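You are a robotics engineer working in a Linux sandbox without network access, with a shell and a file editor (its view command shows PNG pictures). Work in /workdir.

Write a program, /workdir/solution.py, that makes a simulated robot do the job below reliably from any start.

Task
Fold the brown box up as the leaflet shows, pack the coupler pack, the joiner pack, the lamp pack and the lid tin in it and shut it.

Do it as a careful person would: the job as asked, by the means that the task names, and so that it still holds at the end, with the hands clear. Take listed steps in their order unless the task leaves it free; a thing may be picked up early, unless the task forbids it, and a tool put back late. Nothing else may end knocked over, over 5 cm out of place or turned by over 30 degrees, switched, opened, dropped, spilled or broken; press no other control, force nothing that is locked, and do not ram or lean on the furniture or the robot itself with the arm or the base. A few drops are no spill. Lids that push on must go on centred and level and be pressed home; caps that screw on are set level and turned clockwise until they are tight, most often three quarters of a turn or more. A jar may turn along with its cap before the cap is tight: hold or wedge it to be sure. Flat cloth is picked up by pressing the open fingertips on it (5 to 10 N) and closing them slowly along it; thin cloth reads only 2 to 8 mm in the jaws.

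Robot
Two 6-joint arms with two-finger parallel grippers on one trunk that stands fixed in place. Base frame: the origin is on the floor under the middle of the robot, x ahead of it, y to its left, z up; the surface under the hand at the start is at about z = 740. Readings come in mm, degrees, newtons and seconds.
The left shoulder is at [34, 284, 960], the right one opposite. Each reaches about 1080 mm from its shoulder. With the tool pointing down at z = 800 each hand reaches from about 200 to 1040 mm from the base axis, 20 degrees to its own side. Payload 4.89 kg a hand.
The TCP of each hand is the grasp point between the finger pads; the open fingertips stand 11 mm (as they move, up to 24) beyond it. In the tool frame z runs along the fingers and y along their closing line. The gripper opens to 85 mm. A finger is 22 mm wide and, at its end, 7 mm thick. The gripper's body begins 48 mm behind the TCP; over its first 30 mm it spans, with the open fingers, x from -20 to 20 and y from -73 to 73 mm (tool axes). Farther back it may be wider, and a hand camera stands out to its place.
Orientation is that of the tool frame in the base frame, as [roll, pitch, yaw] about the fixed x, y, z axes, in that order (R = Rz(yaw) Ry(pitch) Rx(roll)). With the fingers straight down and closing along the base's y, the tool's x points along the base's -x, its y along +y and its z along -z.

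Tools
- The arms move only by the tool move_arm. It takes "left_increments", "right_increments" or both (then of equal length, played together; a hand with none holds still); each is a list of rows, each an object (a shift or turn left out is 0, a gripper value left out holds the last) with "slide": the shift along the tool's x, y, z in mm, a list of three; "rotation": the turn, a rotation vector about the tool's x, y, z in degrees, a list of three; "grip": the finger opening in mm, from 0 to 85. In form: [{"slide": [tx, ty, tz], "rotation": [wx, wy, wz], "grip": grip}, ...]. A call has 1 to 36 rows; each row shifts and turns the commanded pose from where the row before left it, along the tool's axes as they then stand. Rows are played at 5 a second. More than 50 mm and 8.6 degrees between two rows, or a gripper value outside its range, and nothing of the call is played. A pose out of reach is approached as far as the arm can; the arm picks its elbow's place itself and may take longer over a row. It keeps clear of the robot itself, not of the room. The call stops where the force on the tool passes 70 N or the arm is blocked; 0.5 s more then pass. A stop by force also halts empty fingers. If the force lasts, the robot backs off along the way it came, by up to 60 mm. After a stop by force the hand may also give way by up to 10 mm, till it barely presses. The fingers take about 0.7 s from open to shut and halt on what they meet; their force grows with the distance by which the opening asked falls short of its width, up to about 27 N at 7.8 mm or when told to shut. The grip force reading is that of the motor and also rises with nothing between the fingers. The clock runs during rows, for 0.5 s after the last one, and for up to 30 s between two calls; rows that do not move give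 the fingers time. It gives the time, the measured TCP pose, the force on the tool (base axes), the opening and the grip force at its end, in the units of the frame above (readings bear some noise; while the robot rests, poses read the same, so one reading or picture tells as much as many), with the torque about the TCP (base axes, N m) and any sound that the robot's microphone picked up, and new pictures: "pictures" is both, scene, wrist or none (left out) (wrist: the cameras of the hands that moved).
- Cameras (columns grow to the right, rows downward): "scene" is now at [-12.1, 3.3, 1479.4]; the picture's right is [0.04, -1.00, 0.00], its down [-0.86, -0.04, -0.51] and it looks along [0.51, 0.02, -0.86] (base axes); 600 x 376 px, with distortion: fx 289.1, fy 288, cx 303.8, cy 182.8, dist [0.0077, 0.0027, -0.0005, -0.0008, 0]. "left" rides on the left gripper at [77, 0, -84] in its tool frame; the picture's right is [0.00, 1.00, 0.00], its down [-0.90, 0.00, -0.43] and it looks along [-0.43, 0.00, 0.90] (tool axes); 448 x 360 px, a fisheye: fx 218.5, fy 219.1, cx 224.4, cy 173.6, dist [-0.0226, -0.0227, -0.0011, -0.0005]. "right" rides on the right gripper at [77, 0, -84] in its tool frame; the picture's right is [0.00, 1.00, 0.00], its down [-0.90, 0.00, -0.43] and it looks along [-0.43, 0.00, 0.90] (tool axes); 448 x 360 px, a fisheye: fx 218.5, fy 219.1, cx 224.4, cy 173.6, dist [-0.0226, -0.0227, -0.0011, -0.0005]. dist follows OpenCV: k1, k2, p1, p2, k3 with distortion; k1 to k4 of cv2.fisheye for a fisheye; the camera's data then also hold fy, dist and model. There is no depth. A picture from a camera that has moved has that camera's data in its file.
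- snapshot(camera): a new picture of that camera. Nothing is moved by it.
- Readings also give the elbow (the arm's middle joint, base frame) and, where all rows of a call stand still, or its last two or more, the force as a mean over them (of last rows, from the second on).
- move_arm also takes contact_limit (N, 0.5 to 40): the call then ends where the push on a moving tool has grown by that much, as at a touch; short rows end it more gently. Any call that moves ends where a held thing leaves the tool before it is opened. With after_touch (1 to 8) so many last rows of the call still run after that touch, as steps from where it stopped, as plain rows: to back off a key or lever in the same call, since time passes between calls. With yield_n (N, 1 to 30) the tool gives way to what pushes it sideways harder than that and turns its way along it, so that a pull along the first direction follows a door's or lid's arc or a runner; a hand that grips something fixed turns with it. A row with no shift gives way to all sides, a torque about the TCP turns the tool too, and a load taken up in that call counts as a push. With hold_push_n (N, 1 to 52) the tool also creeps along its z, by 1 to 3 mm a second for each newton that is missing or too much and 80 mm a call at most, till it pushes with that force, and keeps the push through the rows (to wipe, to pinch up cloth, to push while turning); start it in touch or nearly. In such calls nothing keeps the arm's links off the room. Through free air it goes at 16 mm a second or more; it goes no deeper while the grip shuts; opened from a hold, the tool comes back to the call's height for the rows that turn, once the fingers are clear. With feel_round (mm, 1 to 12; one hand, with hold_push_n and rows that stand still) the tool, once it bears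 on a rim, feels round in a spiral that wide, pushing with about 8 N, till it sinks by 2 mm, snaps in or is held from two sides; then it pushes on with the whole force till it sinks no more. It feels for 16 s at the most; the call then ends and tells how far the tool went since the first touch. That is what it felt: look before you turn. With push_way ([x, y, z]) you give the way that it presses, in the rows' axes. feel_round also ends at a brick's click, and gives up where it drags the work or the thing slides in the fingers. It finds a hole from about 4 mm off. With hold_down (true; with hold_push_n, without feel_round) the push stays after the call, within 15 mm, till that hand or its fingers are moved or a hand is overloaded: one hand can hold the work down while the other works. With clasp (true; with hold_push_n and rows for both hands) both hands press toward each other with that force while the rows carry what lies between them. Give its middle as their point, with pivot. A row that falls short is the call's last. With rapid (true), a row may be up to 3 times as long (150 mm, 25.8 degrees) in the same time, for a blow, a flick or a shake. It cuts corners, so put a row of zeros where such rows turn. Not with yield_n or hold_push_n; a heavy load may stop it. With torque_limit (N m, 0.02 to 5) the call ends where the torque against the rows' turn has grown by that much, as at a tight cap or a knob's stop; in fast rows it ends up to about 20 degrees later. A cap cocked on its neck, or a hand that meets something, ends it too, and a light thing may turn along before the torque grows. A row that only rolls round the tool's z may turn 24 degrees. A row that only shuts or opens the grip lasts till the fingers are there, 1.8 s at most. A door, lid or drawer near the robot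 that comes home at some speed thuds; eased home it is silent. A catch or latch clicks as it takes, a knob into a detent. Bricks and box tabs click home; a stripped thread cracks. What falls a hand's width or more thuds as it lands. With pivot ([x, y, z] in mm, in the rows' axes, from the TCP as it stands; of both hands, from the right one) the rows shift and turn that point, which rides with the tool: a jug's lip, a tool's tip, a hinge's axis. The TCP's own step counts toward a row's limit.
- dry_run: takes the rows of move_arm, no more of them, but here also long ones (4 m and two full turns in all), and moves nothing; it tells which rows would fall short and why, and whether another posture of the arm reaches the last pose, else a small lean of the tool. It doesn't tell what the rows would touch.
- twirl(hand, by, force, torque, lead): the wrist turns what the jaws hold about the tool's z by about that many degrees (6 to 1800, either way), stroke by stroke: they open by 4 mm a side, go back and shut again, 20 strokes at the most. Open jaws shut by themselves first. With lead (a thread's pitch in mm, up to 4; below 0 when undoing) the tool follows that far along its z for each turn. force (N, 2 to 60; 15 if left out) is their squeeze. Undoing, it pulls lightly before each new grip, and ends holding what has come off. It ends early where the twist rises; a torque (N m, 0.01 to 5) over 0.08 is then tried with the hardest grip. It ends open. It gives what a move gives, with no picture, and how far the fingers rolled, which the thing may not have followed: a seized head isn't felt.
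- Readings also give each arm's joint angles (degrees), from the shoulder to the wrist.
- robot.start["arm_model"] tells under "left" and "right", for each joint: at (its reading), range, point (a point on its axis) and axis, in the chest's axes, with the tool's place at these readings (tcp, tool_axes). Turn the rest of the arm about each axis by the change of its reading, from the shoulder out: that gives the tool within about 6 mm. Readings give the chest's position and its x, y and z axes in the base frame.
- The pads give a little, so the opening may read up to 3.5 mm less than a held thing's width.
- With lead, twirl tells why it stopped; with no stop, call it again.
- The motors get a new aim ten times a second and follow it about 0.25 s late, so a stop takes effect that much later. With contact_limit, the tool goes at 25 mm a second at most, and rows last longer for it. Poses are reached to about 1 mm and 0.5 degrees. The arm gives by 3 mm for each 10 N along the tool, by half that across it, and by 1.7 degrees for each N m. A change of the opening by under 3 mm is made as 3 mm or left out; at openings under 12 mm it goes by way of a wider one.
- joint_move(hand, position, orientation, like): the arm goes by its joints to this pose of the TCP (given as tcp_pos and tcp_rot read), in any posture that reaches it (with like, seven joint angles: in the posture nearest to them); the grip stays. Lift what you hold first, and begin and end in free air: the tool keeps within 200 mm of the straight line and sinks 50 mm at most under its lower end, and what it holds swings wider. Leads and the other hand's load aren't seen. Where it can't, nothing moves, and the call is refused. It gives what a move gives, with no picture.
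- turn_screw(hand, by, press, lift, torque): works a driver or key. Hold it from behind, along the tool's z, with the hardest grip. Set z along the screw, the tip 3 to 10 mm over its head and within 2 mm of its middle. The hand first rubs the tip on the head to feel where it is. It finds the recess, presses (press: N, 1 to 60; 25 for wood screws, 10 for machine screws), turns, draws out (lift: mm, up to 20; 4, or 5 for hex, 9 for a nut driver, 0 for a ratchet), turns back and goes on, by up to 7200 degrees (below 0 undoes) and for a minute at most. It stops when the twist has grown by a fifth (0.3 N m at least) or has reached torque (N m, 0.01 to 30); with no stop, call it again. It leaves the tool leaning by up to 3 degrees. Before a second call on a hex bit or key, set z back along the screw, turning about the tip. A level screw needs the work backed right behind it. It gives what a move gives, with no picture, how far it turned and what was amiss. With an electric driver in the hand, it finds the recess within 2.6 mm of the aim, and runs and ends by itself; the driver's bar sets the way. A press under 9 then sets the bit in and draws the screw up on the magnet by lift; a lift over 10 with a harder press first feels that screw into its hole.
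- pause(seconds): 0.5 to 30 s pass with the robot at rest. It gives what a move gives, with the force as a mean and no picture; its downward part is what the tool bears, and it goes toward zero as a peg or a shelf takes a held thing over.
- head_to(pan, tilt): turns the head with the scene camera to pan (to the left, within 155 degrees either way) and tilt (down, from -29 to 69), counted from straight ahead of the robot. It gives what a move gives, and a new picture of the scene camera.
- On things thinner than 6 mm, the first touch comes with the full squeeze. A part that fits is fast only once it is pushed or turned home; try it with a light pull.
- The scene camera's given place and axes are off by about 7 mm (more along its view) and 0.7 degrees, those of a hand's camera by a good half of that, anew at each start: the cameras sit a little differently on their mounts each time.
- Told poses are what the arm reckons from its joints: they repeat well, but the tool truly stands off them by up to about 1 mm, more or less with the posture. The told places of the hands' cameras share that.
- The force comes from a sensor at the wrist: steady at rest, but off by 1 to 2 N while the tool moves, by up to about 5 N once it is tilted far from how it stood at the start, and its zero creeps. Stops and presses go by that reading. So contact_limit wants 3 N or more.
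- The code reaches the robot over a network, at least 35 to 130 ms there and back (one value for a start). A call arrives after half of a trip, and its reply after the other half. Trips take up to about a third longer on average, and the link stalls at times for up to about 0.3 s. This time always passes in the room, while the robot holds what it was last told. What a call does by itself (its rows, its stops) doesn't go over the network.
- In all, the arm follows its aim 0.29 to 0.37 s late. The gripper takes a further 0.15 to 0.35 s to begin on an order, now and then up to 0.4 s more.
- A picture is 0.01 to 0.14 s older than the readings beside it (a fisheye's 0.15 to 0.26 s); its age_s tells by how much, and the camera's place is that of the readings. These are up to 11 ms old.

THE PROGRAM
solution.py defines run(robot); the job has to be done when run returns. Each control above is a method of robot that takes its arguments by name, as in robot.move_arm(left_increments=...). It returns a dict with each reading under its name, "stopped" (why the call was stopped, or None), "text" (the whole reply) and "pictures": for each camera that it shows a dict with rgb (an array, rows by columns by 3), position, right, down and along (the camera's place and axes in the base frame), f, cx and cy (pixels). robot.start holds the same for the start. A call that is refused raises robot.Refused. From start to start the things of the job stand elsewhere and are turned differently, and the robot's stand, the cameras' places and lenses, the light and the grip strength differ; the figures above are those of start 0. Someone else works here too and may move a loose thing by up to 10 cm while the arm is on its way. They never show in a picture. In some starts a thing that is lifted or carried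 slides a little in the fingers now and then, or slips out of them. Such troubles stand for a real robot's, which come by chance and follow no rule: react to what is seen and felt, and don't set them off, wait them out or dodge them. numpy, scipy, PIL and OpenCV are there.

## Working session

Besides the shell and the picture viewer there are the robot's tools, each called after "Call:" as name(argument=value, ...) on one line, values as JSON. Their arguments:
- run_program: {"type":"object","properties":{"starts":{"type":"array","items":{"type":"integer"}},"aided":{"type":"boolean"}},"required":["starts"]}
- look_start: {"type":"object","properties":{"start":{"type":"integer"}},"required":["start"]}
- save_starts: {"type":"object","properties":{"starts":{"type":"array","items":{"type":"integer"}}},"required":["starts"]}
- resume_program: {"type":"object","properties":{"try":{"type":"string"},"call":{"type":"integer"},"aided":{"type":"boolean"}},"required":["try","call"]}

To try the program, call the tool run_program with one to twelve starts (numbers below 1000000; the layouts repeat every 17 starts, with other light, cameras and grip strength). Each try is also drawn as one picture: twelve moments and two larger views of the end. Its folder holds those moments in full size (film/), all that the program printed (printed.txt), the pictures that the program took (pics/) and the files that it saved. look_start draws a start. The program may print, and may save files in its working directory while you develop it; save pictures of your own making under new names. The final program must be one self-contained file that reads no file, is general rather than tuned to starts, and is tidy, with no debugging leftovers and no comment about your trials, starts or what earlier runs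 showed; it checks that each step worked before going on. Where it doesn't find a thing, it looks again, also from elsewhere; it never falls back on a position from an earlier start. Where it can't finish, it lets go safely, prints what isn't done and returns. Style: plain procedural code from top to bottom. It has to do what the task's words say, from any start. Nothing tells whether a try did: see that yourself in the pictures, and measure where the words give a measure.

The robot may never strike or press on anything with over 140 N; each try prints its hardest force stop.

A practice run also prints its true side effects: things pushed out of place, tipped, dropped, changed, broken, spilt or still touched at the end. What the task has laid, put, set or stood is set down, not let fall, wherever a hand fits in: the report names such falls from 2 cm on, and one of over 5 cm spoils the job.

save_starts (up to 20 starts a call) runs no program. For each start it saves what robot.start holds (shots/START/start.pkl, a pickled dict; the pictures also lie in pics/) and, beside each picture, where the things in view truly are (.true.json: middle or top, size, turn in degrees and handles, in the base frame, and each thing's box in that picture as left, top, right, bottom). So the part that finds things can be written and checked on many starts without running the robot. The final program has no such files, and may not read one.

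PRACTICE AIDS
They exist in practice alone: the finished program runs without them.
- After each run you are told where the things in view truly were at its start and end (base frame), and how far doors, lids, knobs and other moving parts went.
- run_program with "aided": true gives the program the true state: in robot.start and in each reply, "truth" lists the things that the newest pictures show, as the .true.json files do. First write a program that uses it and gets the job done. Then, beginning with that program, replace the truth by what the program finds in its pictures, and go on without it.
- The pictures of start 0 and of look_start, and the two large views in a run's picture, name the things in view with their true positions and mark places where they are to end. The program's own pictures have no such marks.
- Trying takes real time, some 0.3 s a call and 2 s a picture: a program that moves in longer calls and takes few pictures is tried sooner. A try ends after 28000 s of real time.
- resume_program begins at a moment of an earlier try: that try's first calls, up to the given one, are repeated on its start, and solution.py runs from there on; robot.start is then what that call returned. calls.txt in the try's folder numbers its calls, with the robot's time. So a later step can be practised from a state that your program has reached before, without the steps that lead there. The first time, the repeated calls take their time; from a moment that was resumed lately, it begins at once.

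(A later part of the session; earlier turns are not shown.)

```bash
cd /workdir; python3 -c "
import json,pickle,numpy as np
# parts in the box frame: u = toward lid, v = left
acc={}
for i in range(17):
    T={}
    for c in ['scene','left','right']:
        for t in json.load(open(f'shots/{i}/pics/000_{c}.true.json'))['things']:
            T[t['name']]=t
    b=T['brown box']; c=np.array(b['centre'])
    ax=np.array(T['brown box left side']['axis']) if 'brown box left side' in T else -np.array(T['brown box right side']['axis'])
    if 'brown box left side' in T and 'brown box right side' in T:
        dd=np.array(T['brown box left side']['centre'])-np.array(T['brown box right side']['centre']); dd/=np.linalg.norm(dd); ax=np.array([dd[1],-dd[0],0])
    u=ax/np.linalg.norm(ax); v=np.array([-u[1],u[0],0]); R=np.array([u,v,[0,0,1]])
    print(i,np.degrees(np.arctan2(u[1],u[0])))
    for n,t in T.items():
        if 'pivot' in t and 'box' in n:
            acc.setdefault(n,[]).append(np.r_[R@(np.array(t['centre'])-c),R@(np.array(t['pivot'])-c),R@np.array(t['axis']),t['shut_open'],t['now'], R@(np.array(t['handles'][0])-c) if 'handles' in t else [0,0,0]])
np.set_printoptions(precision=1,suppress=True,linewidth=200)
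for n,a in acc.items(): print(n,len(a),np.mean(a,0),np.std(a,0).max())
"
```

```text
0 3.764034864905718
1 -151.3895403340348
2 19.344329272121154
3 -1.507435758774968
4 49.61635209355101
5 4.573921259900861
6 7.81041440350071
7 2.2906100426385296
8 -13.339248903363403
9 31.95225779028698
10 13.339248903363403
11 5.2623953995951185
12 56.44933798850003
13 -55.19598824728679
14 3.4336303624505224
15 -9.18054195762615
16 28.610459665965216
brown box left back ear 15 [ 81.2 113.7   0.   55.6 114.8   0.   -0.   -1.    0.   90.    0.    0.  100.1 104.8   0. ] 0.491249858816987
brown box left lid wing 16 [161.  103.5   0.  158.4  87.    0.    1.   -0.    0.   90.    0.    0.  171.4 116.1   0. ] 0.5797313935116213
brown box left side 12 [  0.2 114.1   0.    0.1  91.4   0.    1.   -0.    0.   90.    0.    0.    0.    0.    0. ] 0.5432762231495443
brown box right back ear 11 [  81.4 -114.     0.    55.9 -115.1    0.    -0.    -1.     0.    90.     0.     0.   100.3 -110.     0. ] 0.5495831158307214
brown box right side 12 [   0.1 -114.3    0.     0.1  -91.7    0.    -1.     0.     0.    90.     0.     0.     0.     0.     0. ] 0.6000332556203212
brown box right lid wing 13 [ 161.1 -103.4    0.   158.6  -87.     0.    -1.     0.     0.    90.     0.     0.   171.5 -115.8    0. ] 0.5910491146750407
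brown box left front ear 6 [ -84.3  114.     0.   -55.7  114.7    0.    -0.     1.     0.    90.     0.     0.  -106.4  104.6    0. ] 0.6999461048534728
brown box right front ear 10 [ -84.4 -114.2    0.   -55.7 -115.     0.     0.     1.     0.    90.     0.     0.  -106.6 -109.8    0. ] 0.5958828065484753
brown box inner wall 3 [-133.1    0.1    0.  -111.     0.5    0.     0.     1.     0.    90.     0.     0.  -147.8    0.3    0. ] 0.34413508755002337
brown box wall top 3 [-108.1    0.1    0.  -104.3    0.1    0.     0.     1.     0.    90.     0.     0.     0.     0.     0. ] 0.49830541776044385
brown box front wall 5 [-81.9  -0.1   0.  -59.3  -0.4   0.    0.    1.    0.   90.    0.    0.    0.    0.    0. ] 0.6574377214915128
brown box lid 11 [158.3   0.1   0.  104.2   0.    0.   -0.   -1.    0.   90.    0.    0.    0.    0.    0. ] 0.5922321982858125
brown box back wall 9 [82.  -0.2  0.  59.3 -0.   0.  -0.  -1.   0.  90.   0.   0.   0.   0.   0. ] 0.45051664652657086
brown box lid flap 10 [230.5   0.1   0.  212.4  -0.2   0.   -0.   -1.    0.   90.    0.    0.  241.2   0.1   0. ] 0.9226686030595816
```

View /workdir/runs/002_start13/pics/000_scene.png

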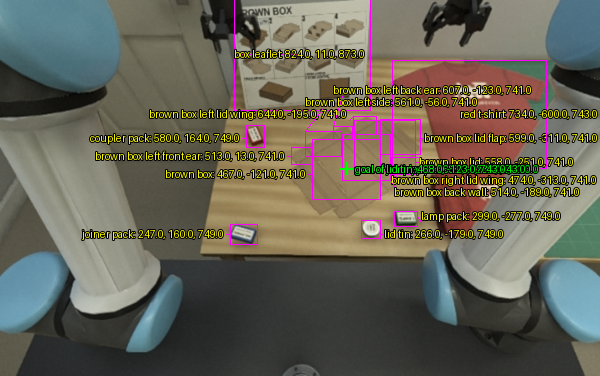

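```bash
mkdir -p /workdir/dev; cd /workdir; cat > dev/lib0.py <<'EOF'
import numpy as np, cv2, pickle
from scipy.spatial.transform import Rotation as Rot, Slerp
np.set_printoptions(precision=1, suppress=True, linewidth=200)
S = {}
DOWN = np.diag([-1.0, 1.0, -1.0])
def rx(a): return Rot.from_euler('x', a, degrees=True).as_matrix()
def ry(a): return Rot.from_euler('y', a, degrees=True).as_matrix()
def rz(a): return Rot.from_euler('z', a, degrees=True).as_matrix()
def note(r):
    if 'left_tcp_pos' in r: S['last'] = r
    if 'truth' in r:
        tr = r['truth']
        for t in (tr if isinstance(tr, list) else tr.get('things', [])): S.setdefault('T', {})[t['name']] = t
    return r
def pose(h):
    r = S['last']
    return np.array(r[h + '_tcp_pos'], float), Rot.from_euler('xyz', r[h + '_tcp_rot'], degrees=True).as_matrix()
def init(robot):
    S['robot'] = robot; note(robot.start)
def rows_to(p0, R0, p1, R1, n, grip=None):
    rv = Rot.from_matrix(R0.T @ R1).as_rotvec()
    out = []
    for i in range(n):
        Ri = R0 @ Rot.from_rotvec(rv * i / n).as_matrix()
        row = {'slide': (Ri.T @ (p1 - p0) / n).tolist(), 'rotation': np.degrees(rv / n).tolist()}
        if grip is not None: row['grip'] = grip
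        out.append(row)
    return out
def go(h, p, R=None, grip=None, step=45, turn=8, **kw):
    p0, R0 = pose(h); p = np.array(p, float)
    if R is None: R = R0
    n = int(max(1, np.ceil(np.linalg.norm(p - p0) / step), np.ceil(np.degrees(Rot.from_matrix(R0.T @ R).magnitude()) / turn)))
    rows = rows_to(p0, R0, p, R, n, grip)
    for i in range(0, n, 36):
        r = note(S['robot'].move_arm(**{h + '_increments': rows[i:i + 36]}, **kw))
        if r['stopped']: print('stopped', r['stopped']); break
    return r
def snap(cam):
    r = S['robot'].snapshot(camera=cam); note(r)
    return r['pictures'][cam]
EOF
cat > dev/e1.py <<'EOF'
def run(robot):
    init(robot)
    print(robot.start.keys())
    print(robot.start.get('truth'))
    L = np.array([802, -27, 873.])
    go('right', [450, -450, 1046])
    R = rz(5) @ ry(-28) @ DOWN
    n = rz(5) @ np.array([-0.81, 0, 0.59]); up = rz(5) @ np.array([0.59, 0, 0.81]); lf = rz(5) @ np.array([0, 1., 0])
    for a, b in [(100, 70), (0, 70), (-100, 70), (-100, -30), (0, -30), (100, -30)]:
        cam = L + n * 175 + lf * a + up * (b+25)
        r = go('left', cam - R @ np.array([77, 0, -84.]), R, grip=85, contact_limit=None) if False else go('left', cam - R @ np.array([77, 0, -84.]), R, grip=85)
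        robot.pause(seconds=0.5)
        snap('left')
    print(r['text'])
    go('left', [420, -110, 1000], rz(2) @ ry(20) @ DOWN)
    robot.pause(seconds=0.5); snap('left')
    go('left', [330, -110, 860], rz(2) @ ry(20) @ DOWN)
    robot.pause(seconds=0.5); snap('left')
    go('left', [380, -20, 830], rz(2) @ ry(20) @ DOWN)
    robot.pause(seconds=0.5); snap('left')
    go('left', [560, -110, 860], rz(2) @ ry(20) @ DOWN)
    robot.pause(seconds=0.5); snap('left')
    go('left', [480, -110, 900], rz(2) @ DOWN, grip=0)
    robot.pause(seconds=0.5); snap('left'); snap('scene')
EOF
cat dev/lib0.py dev/e1.py > solution.py
```

```text
(no output)
```

Call:
run_program(starts=[7], aided=true)

```text
start 7: the program ran to its end; ended at 33 s after 35 calls; force stops 0; side effects: none; picture: runs/003_start7/film.png
truly, at the start (base frame, mm): brown box middle [412.0, -111.0, 741.0], turned -88.0 degrees; coupler pack middle [412.0, 126.0, 749.0], turned -45.0 degrees; brown box inside top [414.0, -111.0, 743.0], turned -88.0 degrees; joiner pack middle [583.0, 65.0, 749.0], turned 168.0 degrees; lamp pack middle [507.0, -332.0, 749.0], turned 45.0 degrees; lid tin middle [381.0, -322.0, 749.0], turned 150.0 degrees; box leaflet middle [802.0, -27.0, 873.0], turned -85.0 degrees; brown box left lid wing middle [569.0, -1.0, 741.0], turned to 0.0 degrees (shut 90.0, open 0.0); brown box left back ear middle [489.0, 6.0, 741.0], turned to 0.0 degrees (shut 90.0, open 0.0); brown box lid flap middle [642.0, -102.0, 741.0], turned to 0.0 degrees (shut 90.0, open 0.0); brown box lid middle [570.0, -105.0, 741.0], turned to -0.0 degrees (shut 90.0, open 0.0); brown box back wall middle [494.0, -108.0, 741.0], turned to -0.0 degrees (shut 90.0, open 0.0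); folded red t-shirt middle [390.0, -537.0, 771.0], turned 1.0 degrees; brown box left side middle [408.0, 3.0, 741.0], turned to 0.0 degrees (shut 90.0, open 0.0); folded red t-shirt middle [397.0, -527.0, 750.0], turned -1.0 degrees; brown box right lid wing middle [577.0, -208.0, 741.0], turned to 0.0 degrees (shut 90.0, open 0.0)
truly, at the end (base frame, mm): brown box middle [412.0, -111.0, 741.0], turned -88.0 degrees; coupler pack middle [412.0, 126.0, 749.0], turned -45.0 degrees; brown box inside top [414.0, -111.0, 743.0], turned -88.0 degrees; joiner pack middle [583.0, 65.0, 749.0], turned 168.0 degrees; lamp pack middle [507.0, -332.0, 749.0], turned 45.0 degrees; lid tin middle [381.0, -322.0, 749.0], turned 150.0 degrees; brown box back wall middle [494.0, -108.0, 741.0], turned to -0.0 degrees (shut 90.0, open 0.0); brown box lid middle [570.0, -105.0, 741.0], turned to -0.0 degrees (shut 90.0, open 0.0); brown box right back ear middle [498.0, -222.0, 741.0], turned to 0.0 degrees (shut 90.0, open 0.0); brown box left back ear middle [489.0, 6.0, 741.0], turned to 0.0 degrees (shut 90.0, open 0.0); brown box right side middle [417.0, -225.0, 741.0], turned to 0.0 degrees (shut 90.0, open 0.0); brown box left side middle [408.0, 3.0, 741.0], turned to 0.0 degrees (shut 90.0, open 0.0); brown box right lid wing middle [577.0, -208.0, 741.0], turned to 0.0 degrees (shut 90.0, open 0.0); brown box left lid wing middle [569.0, -1.0, 741.0], turned to 0.0 degrees (shut 90.0, open 0.0); brown box front wall middle [331.0, -114.0, 741.0], turned to -0.0 degrees (shut 90.0, open 0.0); brown box lid flap middle [642.0, -102.0, 741.0], turned to 0.0 degrees (shut 90.0, open 0.0)
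truly, parts that move: brown box left lid wing turns from 90 (shut) to 0 (open) degrees: 0 at the start, 0 to 0 on the way, 0 at the end; brown box left back ear turns from 90 (shut) to 0 (open) degrees: 0 at the start, 0 to 0 on the way, 0 at the end; brown box lid flap turns from 90 (shut) to 0 (open) degrees: 0 at the start, 0 to 0 on the way, 0 at the end; brown box lid turns from 90 (shut) to 0 (open) degrees: -0 at the start, -0 to -0 on the way, -0 at the end; brown box back wall turns from 90 (shut) to 0 (open) degrees: -0 at the start, -0 to -0 on the way, -0 at the end; brown box left side turns from 90 (shut) to 0 (open) degrees: 0 at the start, 0 to 0 on the way, 0 at the end; brown box right lid wing turns from 90 (shut) to 0 (open) degrees: 0 at the start, 0 to 0 on the way, 0 at the end; brown box right side turns from 90 (shut) to 0 (open) degrees: 0 at the start, 0 to 0 on the way, 0 at the end
: 'brown box left lid wing', 'centre': [569.0, -1.0, 741.0], 'handles': [[579.0, 12.0, 741.0]], 'moves': 'turns', 'axis': [1.0, 0.04, 0.0], 'pivot': [567.0, -18.0, 741.0], 'now': 0.0, 'shut_open': [90.0, 0.0]}, {'name': 'brown box left back ear', 'centre': [489.0, 6.0, 741.0], 'handles': [[508.0, -2.0, 741.0]], 'moves': 'turns', 'axis': [0.04, -1.0, 0.0], 'pivot': [463.0, 6.0, 741.0], 'now': 0.0, 'shut_open': [90.0, 0.0]}, {'name': 'brown box lid flap', 'centre': [642.0, -102.0, 741.0], 'handles': [[653.0, -101.0, 741.0]], 'moves': 'turns', 'axis': [0.04, -1.0, 0.0], 'pivot': [624.0, -103.0, 741.0], 'now': 0.0, 'shut_open': [90.0, 0.0]}, {'name': 'brown box lid', 'centre': [570.0, -105.0, 741.0], 'moves': 'turns', 'axis': [0.04, -1.0, 0.0], 'pivot': [516.0, -107.0, 741.0], 'now': -0.0, 'shut_open': [90.0, 0.0]}, {'name': 'brown box back wall', 'centre': [494.0, -108.0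, 741.0], 'moves': 'turns', 'axis': [0.04, -1.0, 0.0], 'pivot': [471.0, -109.0, 741.0], 'now': -0.0, 'shut_open': [90.0, 0.0]}, {'name': 'folded red t-shirt', 'centre': [390.0, -537.0, 771.0], 'size': [215.0, 244.0, 21.0], 'yaw': 1.0, 'tilt': 0, 'foot_top_z': [761.0, 781.0]}, {'name': 'brown box left side', 'centre': [408.0, 3.0, 741.0], 'moves': 'turns', 'axis': [1.0, 0.04, 0.0], 'pivot': [409.0, -19.0, 741.0], 'now': 0.0, 'shut_open': [90.0, 0.0]}, {'name': 'folded red t-shirt', 'centre': [397.0, -527.0, 750.0], 'size': [215.0, 244.0, 21.0], 'yaw': -1.0, 'tilt': 0, 'foot_top_z': [738.0, 762.0]}, {'name': 'brown box right lid wing', 'centre': [577.0, -208.0, 741.0], 'handles': [[588.0, -220.0, 741.0]], 'moves': 'turns', 'axis': [-1.0, -0.04, 0.0], 'pivot': [574.0, -192.0, 741.0], 'now': 0.0, 'shut_open': [90.0, 0.0]}]
time_s: 16.4
left_tcp_pos: [755.7, 69.7, 934.4]
left_tcp_rot: [179.6, 27.8, -175.3]
left_contact_force: [-0.3, -0.7, -0.2]
left_moment: [0.1, -0.1, 0.01]
left_width: 85.2
left_gripper_force: 0.1
left_joint angles: [20.5, 35.4, 0.0, 85.4, 146.1, 101.9, 22.7]
left_elbow: [288.1, 327.0, 1306.9]
right_tcp_pos: [450.4, -449.5, 1046.1]
right_tcp_rot: [-180.0, 0.1, -180.0]
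right_contact_force: [-0.1, 0.1, -0.2]
right_moment: [-0.01, -0.01, 0.01]
right_width: 85.2
right_gripper_force: 0.1
right_joint angles: [-24.4, -15.9, 0.0, 117.8, 102.0, 90.0, -24.4]
right_elbow: [-43.1, -364.9, 1369.0]
left joints allow a turn about the tool's z of: [190.0, -150.0]
chest position: [-0.1, 0.1, 959.9]
chest axes: [[1.0, 0.0001, 0.0], [-0.0001, 1.0, 0.0], [0.0, 0.0, 1.0]]
head pan, tilt: [-7.8, 56.9]
```

```bash
cd /workdir; ls -R runs/003_start7; cat runs/003_start7/calls.txt; cat > dev/mont.py <<'EOF'
import sys
from PIL import Image, ImageDraw
out=sys.argv[1]; cols=int(sys.argv[2]); sc=float(sys.argv[3]); fs=sys.argv[4:]
ims=[Image.open(f).convert('RGB') for f in fs]
ims=[i.resize((int(i.width*sc),int(i.height*sc)),Image.LANCZOS) for i in ims]
w=max(i.width for i in ims); h=max(i.height for i in ims)
W=Image.new('RGB',(w*cols,h*((len(ims)+cols-1)//cols)))
for k,i in enumerate(ims):
    ImageDraw.Draw(i).text((4,4),fs[k].split('/')[-1],fill=(255,255,0))
    W.paste(i,(w*(k%cols),h*(k//cols)))
W.save(out)
EOF
f=($(ls runs/003_start7/pics/*left.png)); python3 dev/mont.py v/a.png 3 1.45 ${f[@]:1:6}; python3 dev/mont.py v/b.png 3 1.45 ${f[@]:7:6} $(ls runs/003_start7/pics/*scene.png | tail -1)
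```

```text
runs/003_start7:
calls.txt
film
film.png
pics
printed.txt
solution.py

runs/003_start7/film:
00_0s.png
01_6s.png
02_6s.png
03_11s.png
04_16s.png
05_21s.png
06_21s.png
07_27s.png
08_32s.png
09_33s.png
10_33s.png
11_33s.png

runs/003_start7/pics:
000_left.json
000_left.png
000_right.json
000_right.png
000_scene.json
000_scene.png
004_left.json
004_left.png
008_left.json
008_left.png
011_left.json
011_left.png
015_left.json
015_left.png
018_left.json
018_left.png
022_left.json
022_left.png
025_left.json
025_left.png
029_left.json
029_left.png
033_left.json
033_left.png
036_left.json
036_left.png
040_left.json
040_left.png
041_scene.json
041_scene.png
1 1.6 s move_arm
2 3.2 s move_arm
3 4.3 s pause
4 4.4 s snapshot
5 5.8 s move_arm
6 6.9 s pause
7 7.0 s snapshot
8 8.4 s move_arm
9 9.6 s pause
10 9.7 s snapshot
11 11.1 s move_arm
12 12.2 s pause
13 12.3 s snapshot
14 13.7 s move_arm
15 14.8 s pause
16 14.9 s snapshot
17 16.4 s move_arm
18 17.5 s pause
19 17.6 s snapshot
20 20.2 s move_arm
21 21.3 s pause
22 21.4 s snapshot
23 23.1 s move_arm
24 24.3 s pause
25 24.4 s snapshot
26 25.8 s move_arm
27 26.9 s pause
28 27.0 s snapshot
29 28.8 s move_arm
30 29.9 s pause
31 30.0 s snapshot
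32 32.1 s move_arm
33 33.2 s pause
34 33.3 s snapshot
35 33.4 s snapshot
```

View /workdir/v/a.png

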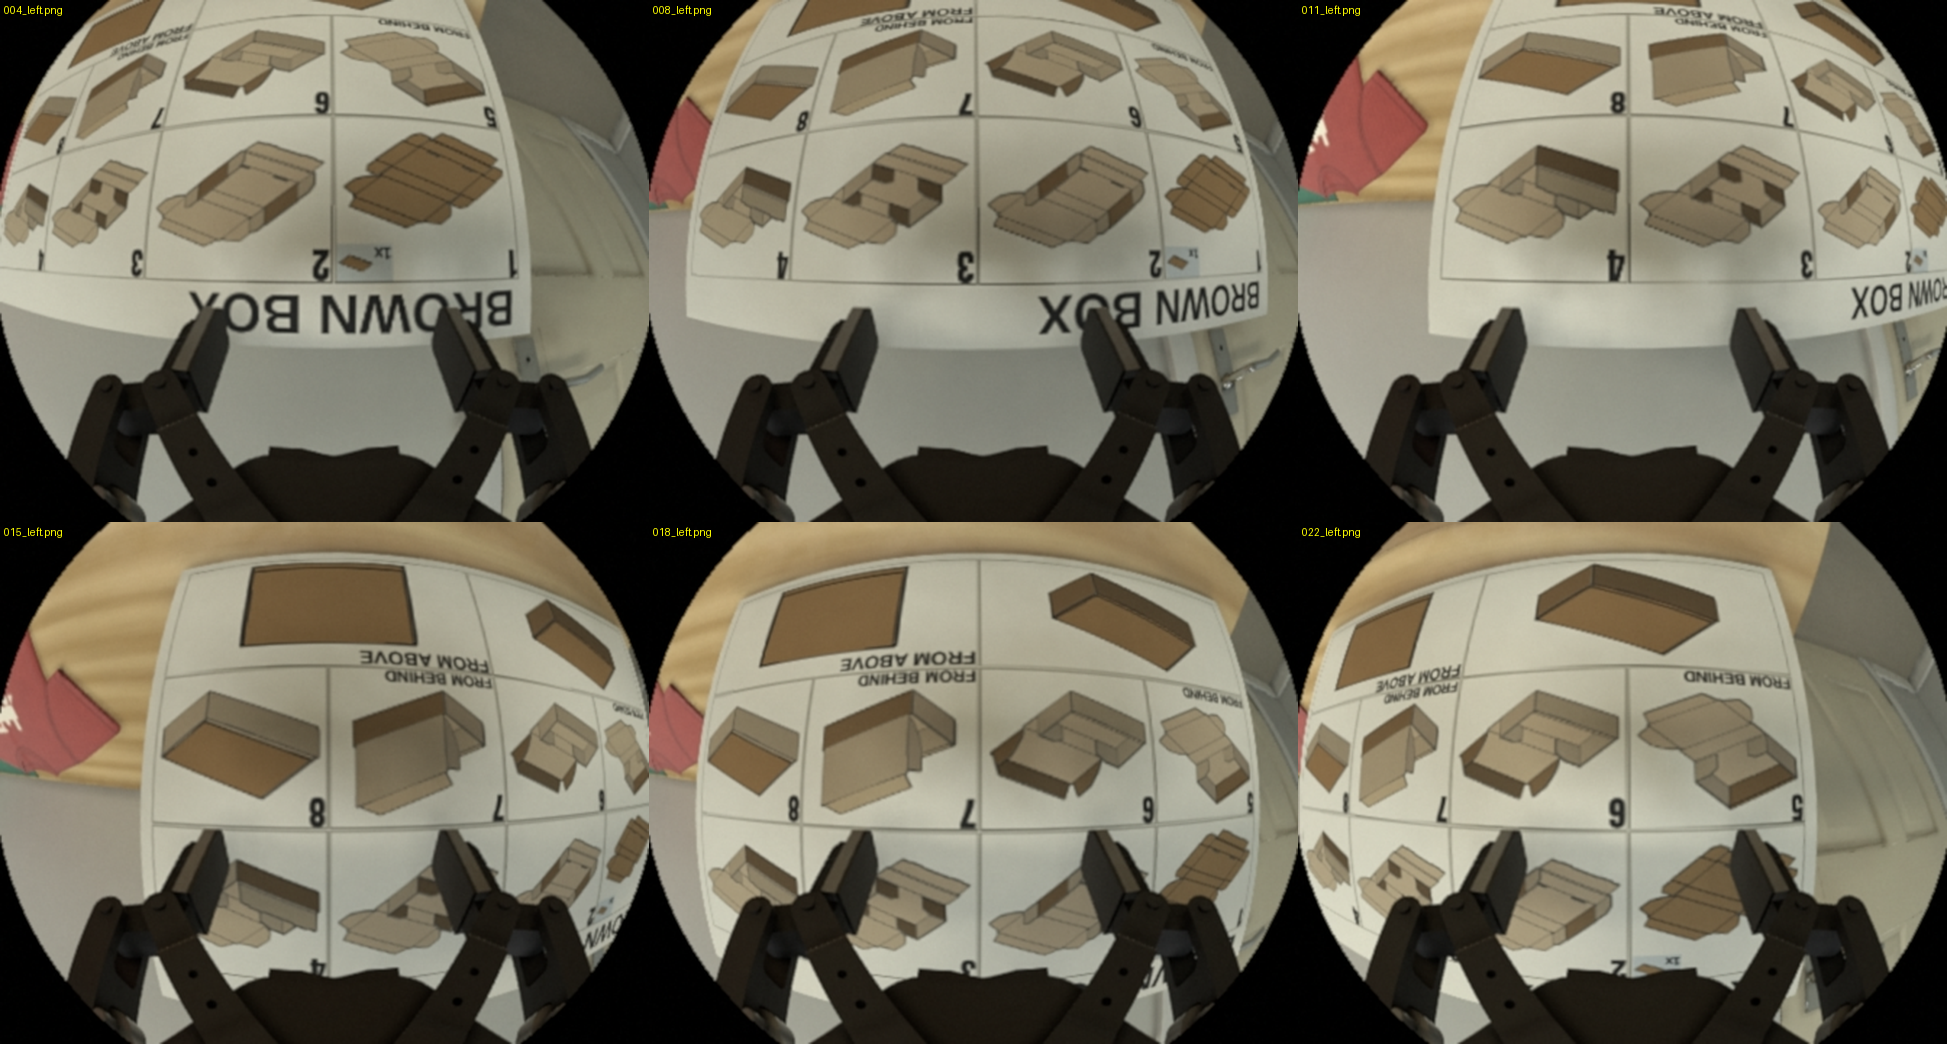

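View /workdir/v/b.png

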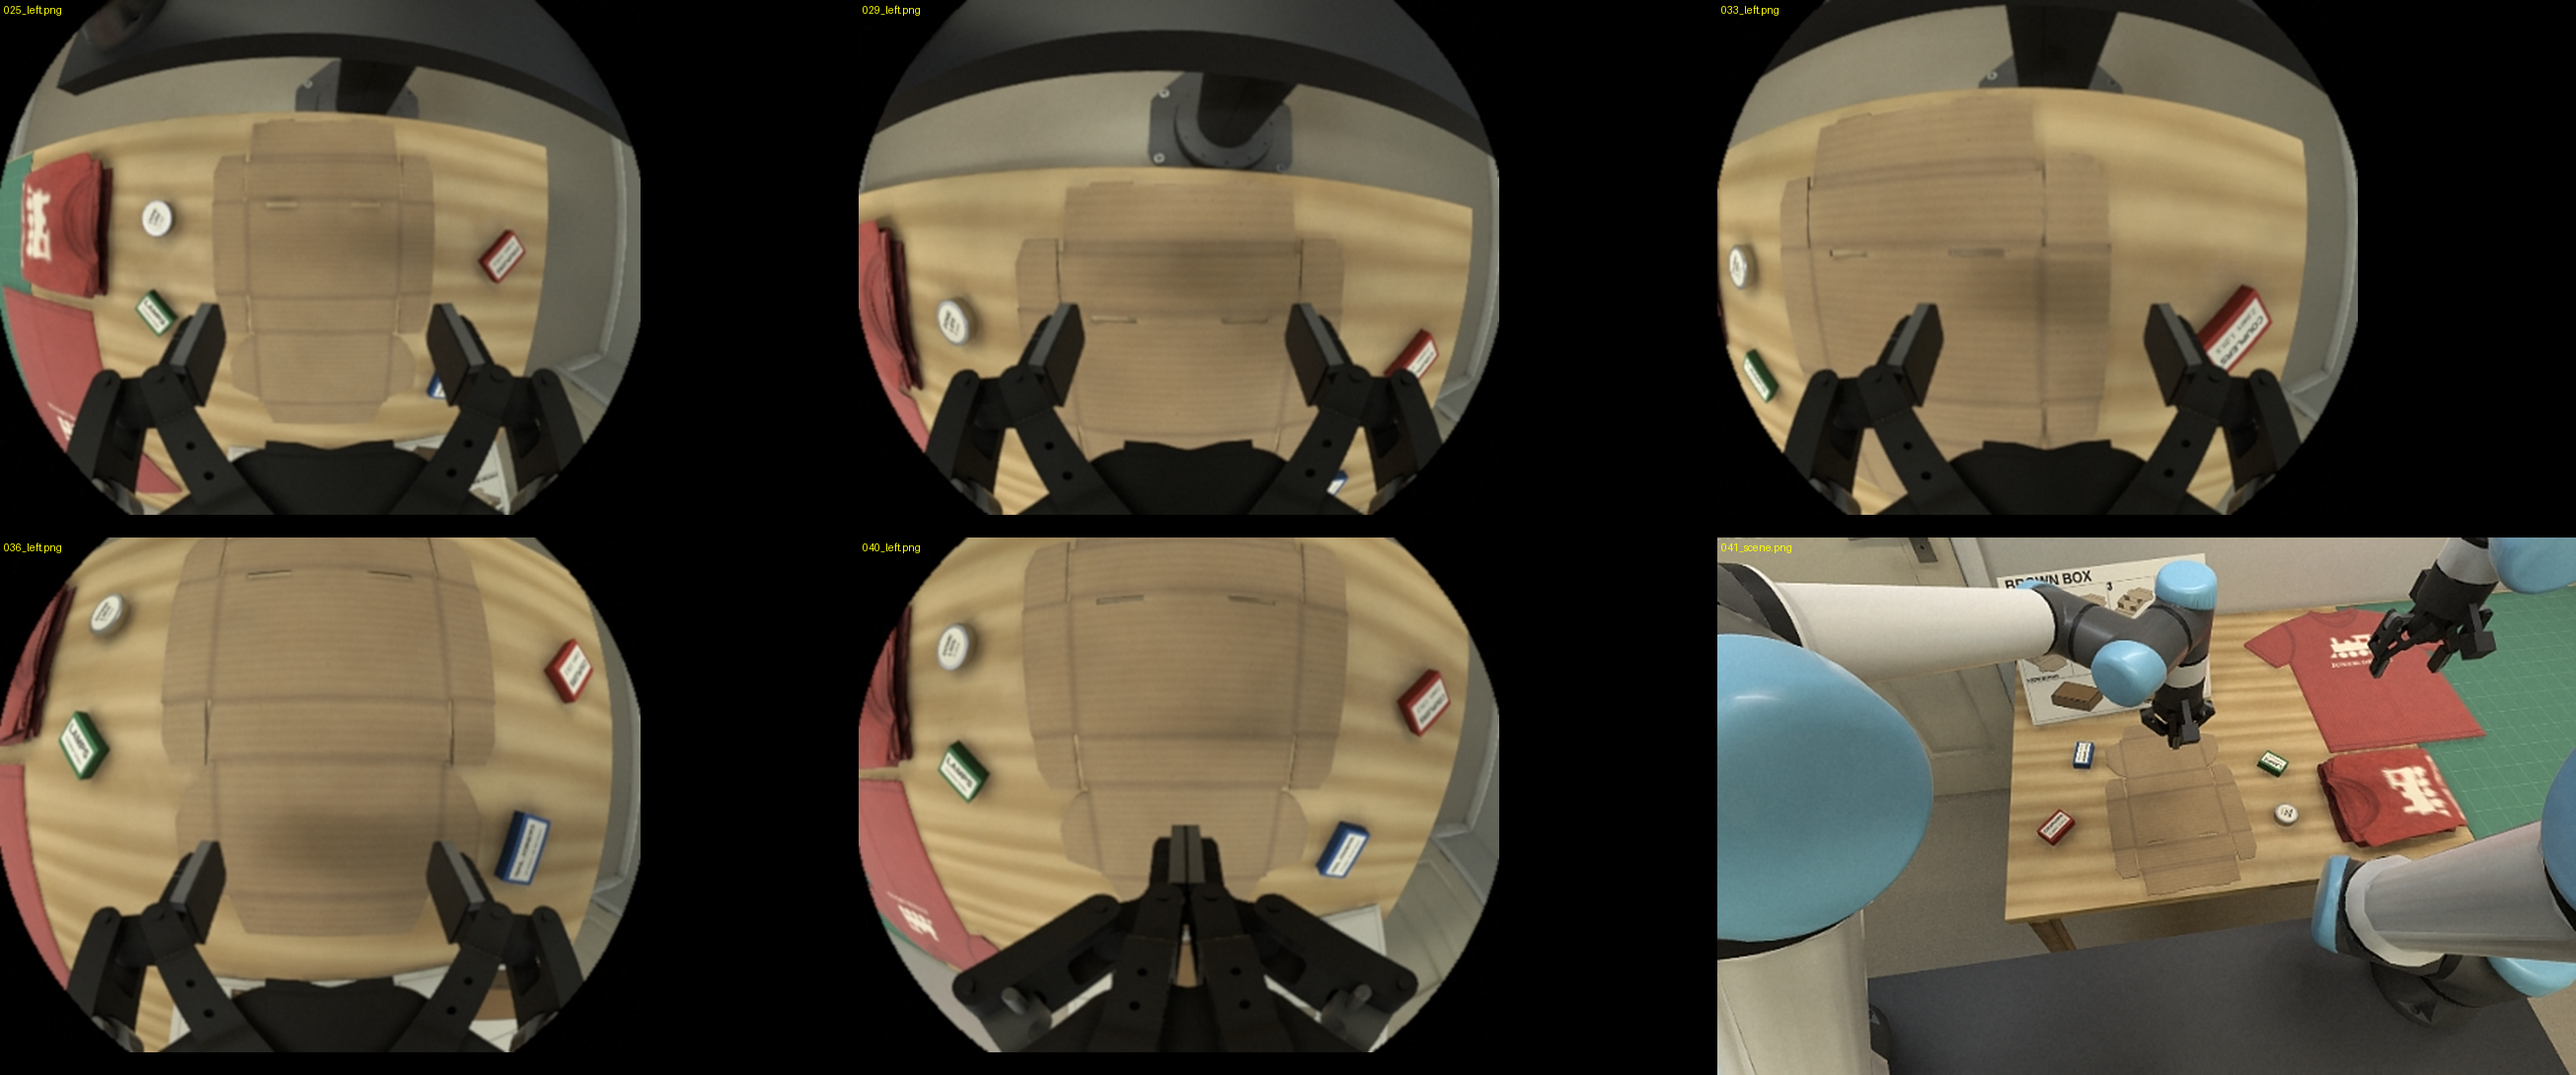

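```bash
cd /workdir; cat > dev/cam.py <<'EOF'
import numpy as np, cv2, json
def load(path):
    c=json.load(open(path.replace('.png','.json')))
    c={k:(np.array(v) if isinstance(v,list) else v) for k,v in c.items()}
    c['rgb']=cv2.imread(path)[:,:,::-1].copy()
    return c
def project(c,P):
    d=np.asarray(P,float)-c['position']
    x,y,z=d@c['right'],d@c['down'],d@c['along']
    k=c['dist']
    if c['model']=='fisheye':
        r=np.hypot(x,y)+1e-9; t=np.arctan2(r,z); t2=t*t
        s=t*(1+t2*(k[0]+t2*(k[1]+t2*(k[2]+t2*k[3]))))/r
        s=np.where(t<1.25,s,1e3)
        a,b=x*s,y*s
    else:
        z=np.maximum(z,1e-3); x,y=x/z,y/z; r2=x*x+y*y
        s=1+r2*(k[0]+r2*(k[1]+r2*k[4]))
        a=x*s+2*k[2]*x*y+k[3]*(r2+2*x*x); b=y*s+k[2]*(r2+2*y*y)+2*k[3]*x*y
    return np.stack([c['cx']+c['f']*a,c['cy']+c['fy']*b],-1)
def rect(c,o,ex,ey,xs,ys):
    X,Y=np.meshgrid(xs,ys)
    P=o+X[...,None]*ex+Y[...,None]*ey
    m=project(c,P).astype(np.float32)
    return cv2.remap(c['rgb'],m[...,0],m[...,1],cv2.INTER_CUBIC)
EOF
python3 - <<'EOF'
import sys; sys.path.insert(0,'dev')
from cam import *
from PIL import Image
d='runs/003_start7/pics/'
W=Image.new('RGB',(1800,1200))
for k,(f,b) in enumerate([('004',(100,70,360,200)),('011',(100,70,360,200)),('022',(100,100,360,230)),('015',(100,100,360,230))]):
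    W.paste(Image.open(d+f+'_left.png').crop(b).rotate(180).resize((900,450),Image.LANCZOS),(900*(k%2),450*(k//2)))
W.paste(Image.open(d+'018_left.png').crop((30,10,420,110)).rotate(180).resize((1170,300),Image.LANCZOS),(0,900))
W.save('v/a.png')
a=np.radians(2.2); u=np.array([np.cos(a),np.sin(a),0]); v=np.array([-u[1],u[0],0])
ims=[]
for f in ['029','036']:
    c=load(d+f+'_left.png')
    im=rect(c,np.array([412,-111,743.]),-v,-u,np.arange(-150,150,1/3),np.arange(-260,170,1/3))
    for t in range(-140,150,20):
        cv2.line(im,((150-t)*3,0),((150-t)*3,12),(0,0,255)); cv2.putText(im,str(t),((150-t)*3-12,24),0,0.35,(0,0,255))
    for t in range(-160,260,10):
        cv2.line(im,(0,(260-t)*3),(12,(260-t)*3),(0,0,255)); cv2.putText(im,str(t),(14,(260-t)*3+4),0,0.35,(0,0,255))
    ims.append(im)
Image.fromarray(np.hstack(ims)).save('v/b.png')
EOF
```

```text
(no output)
```

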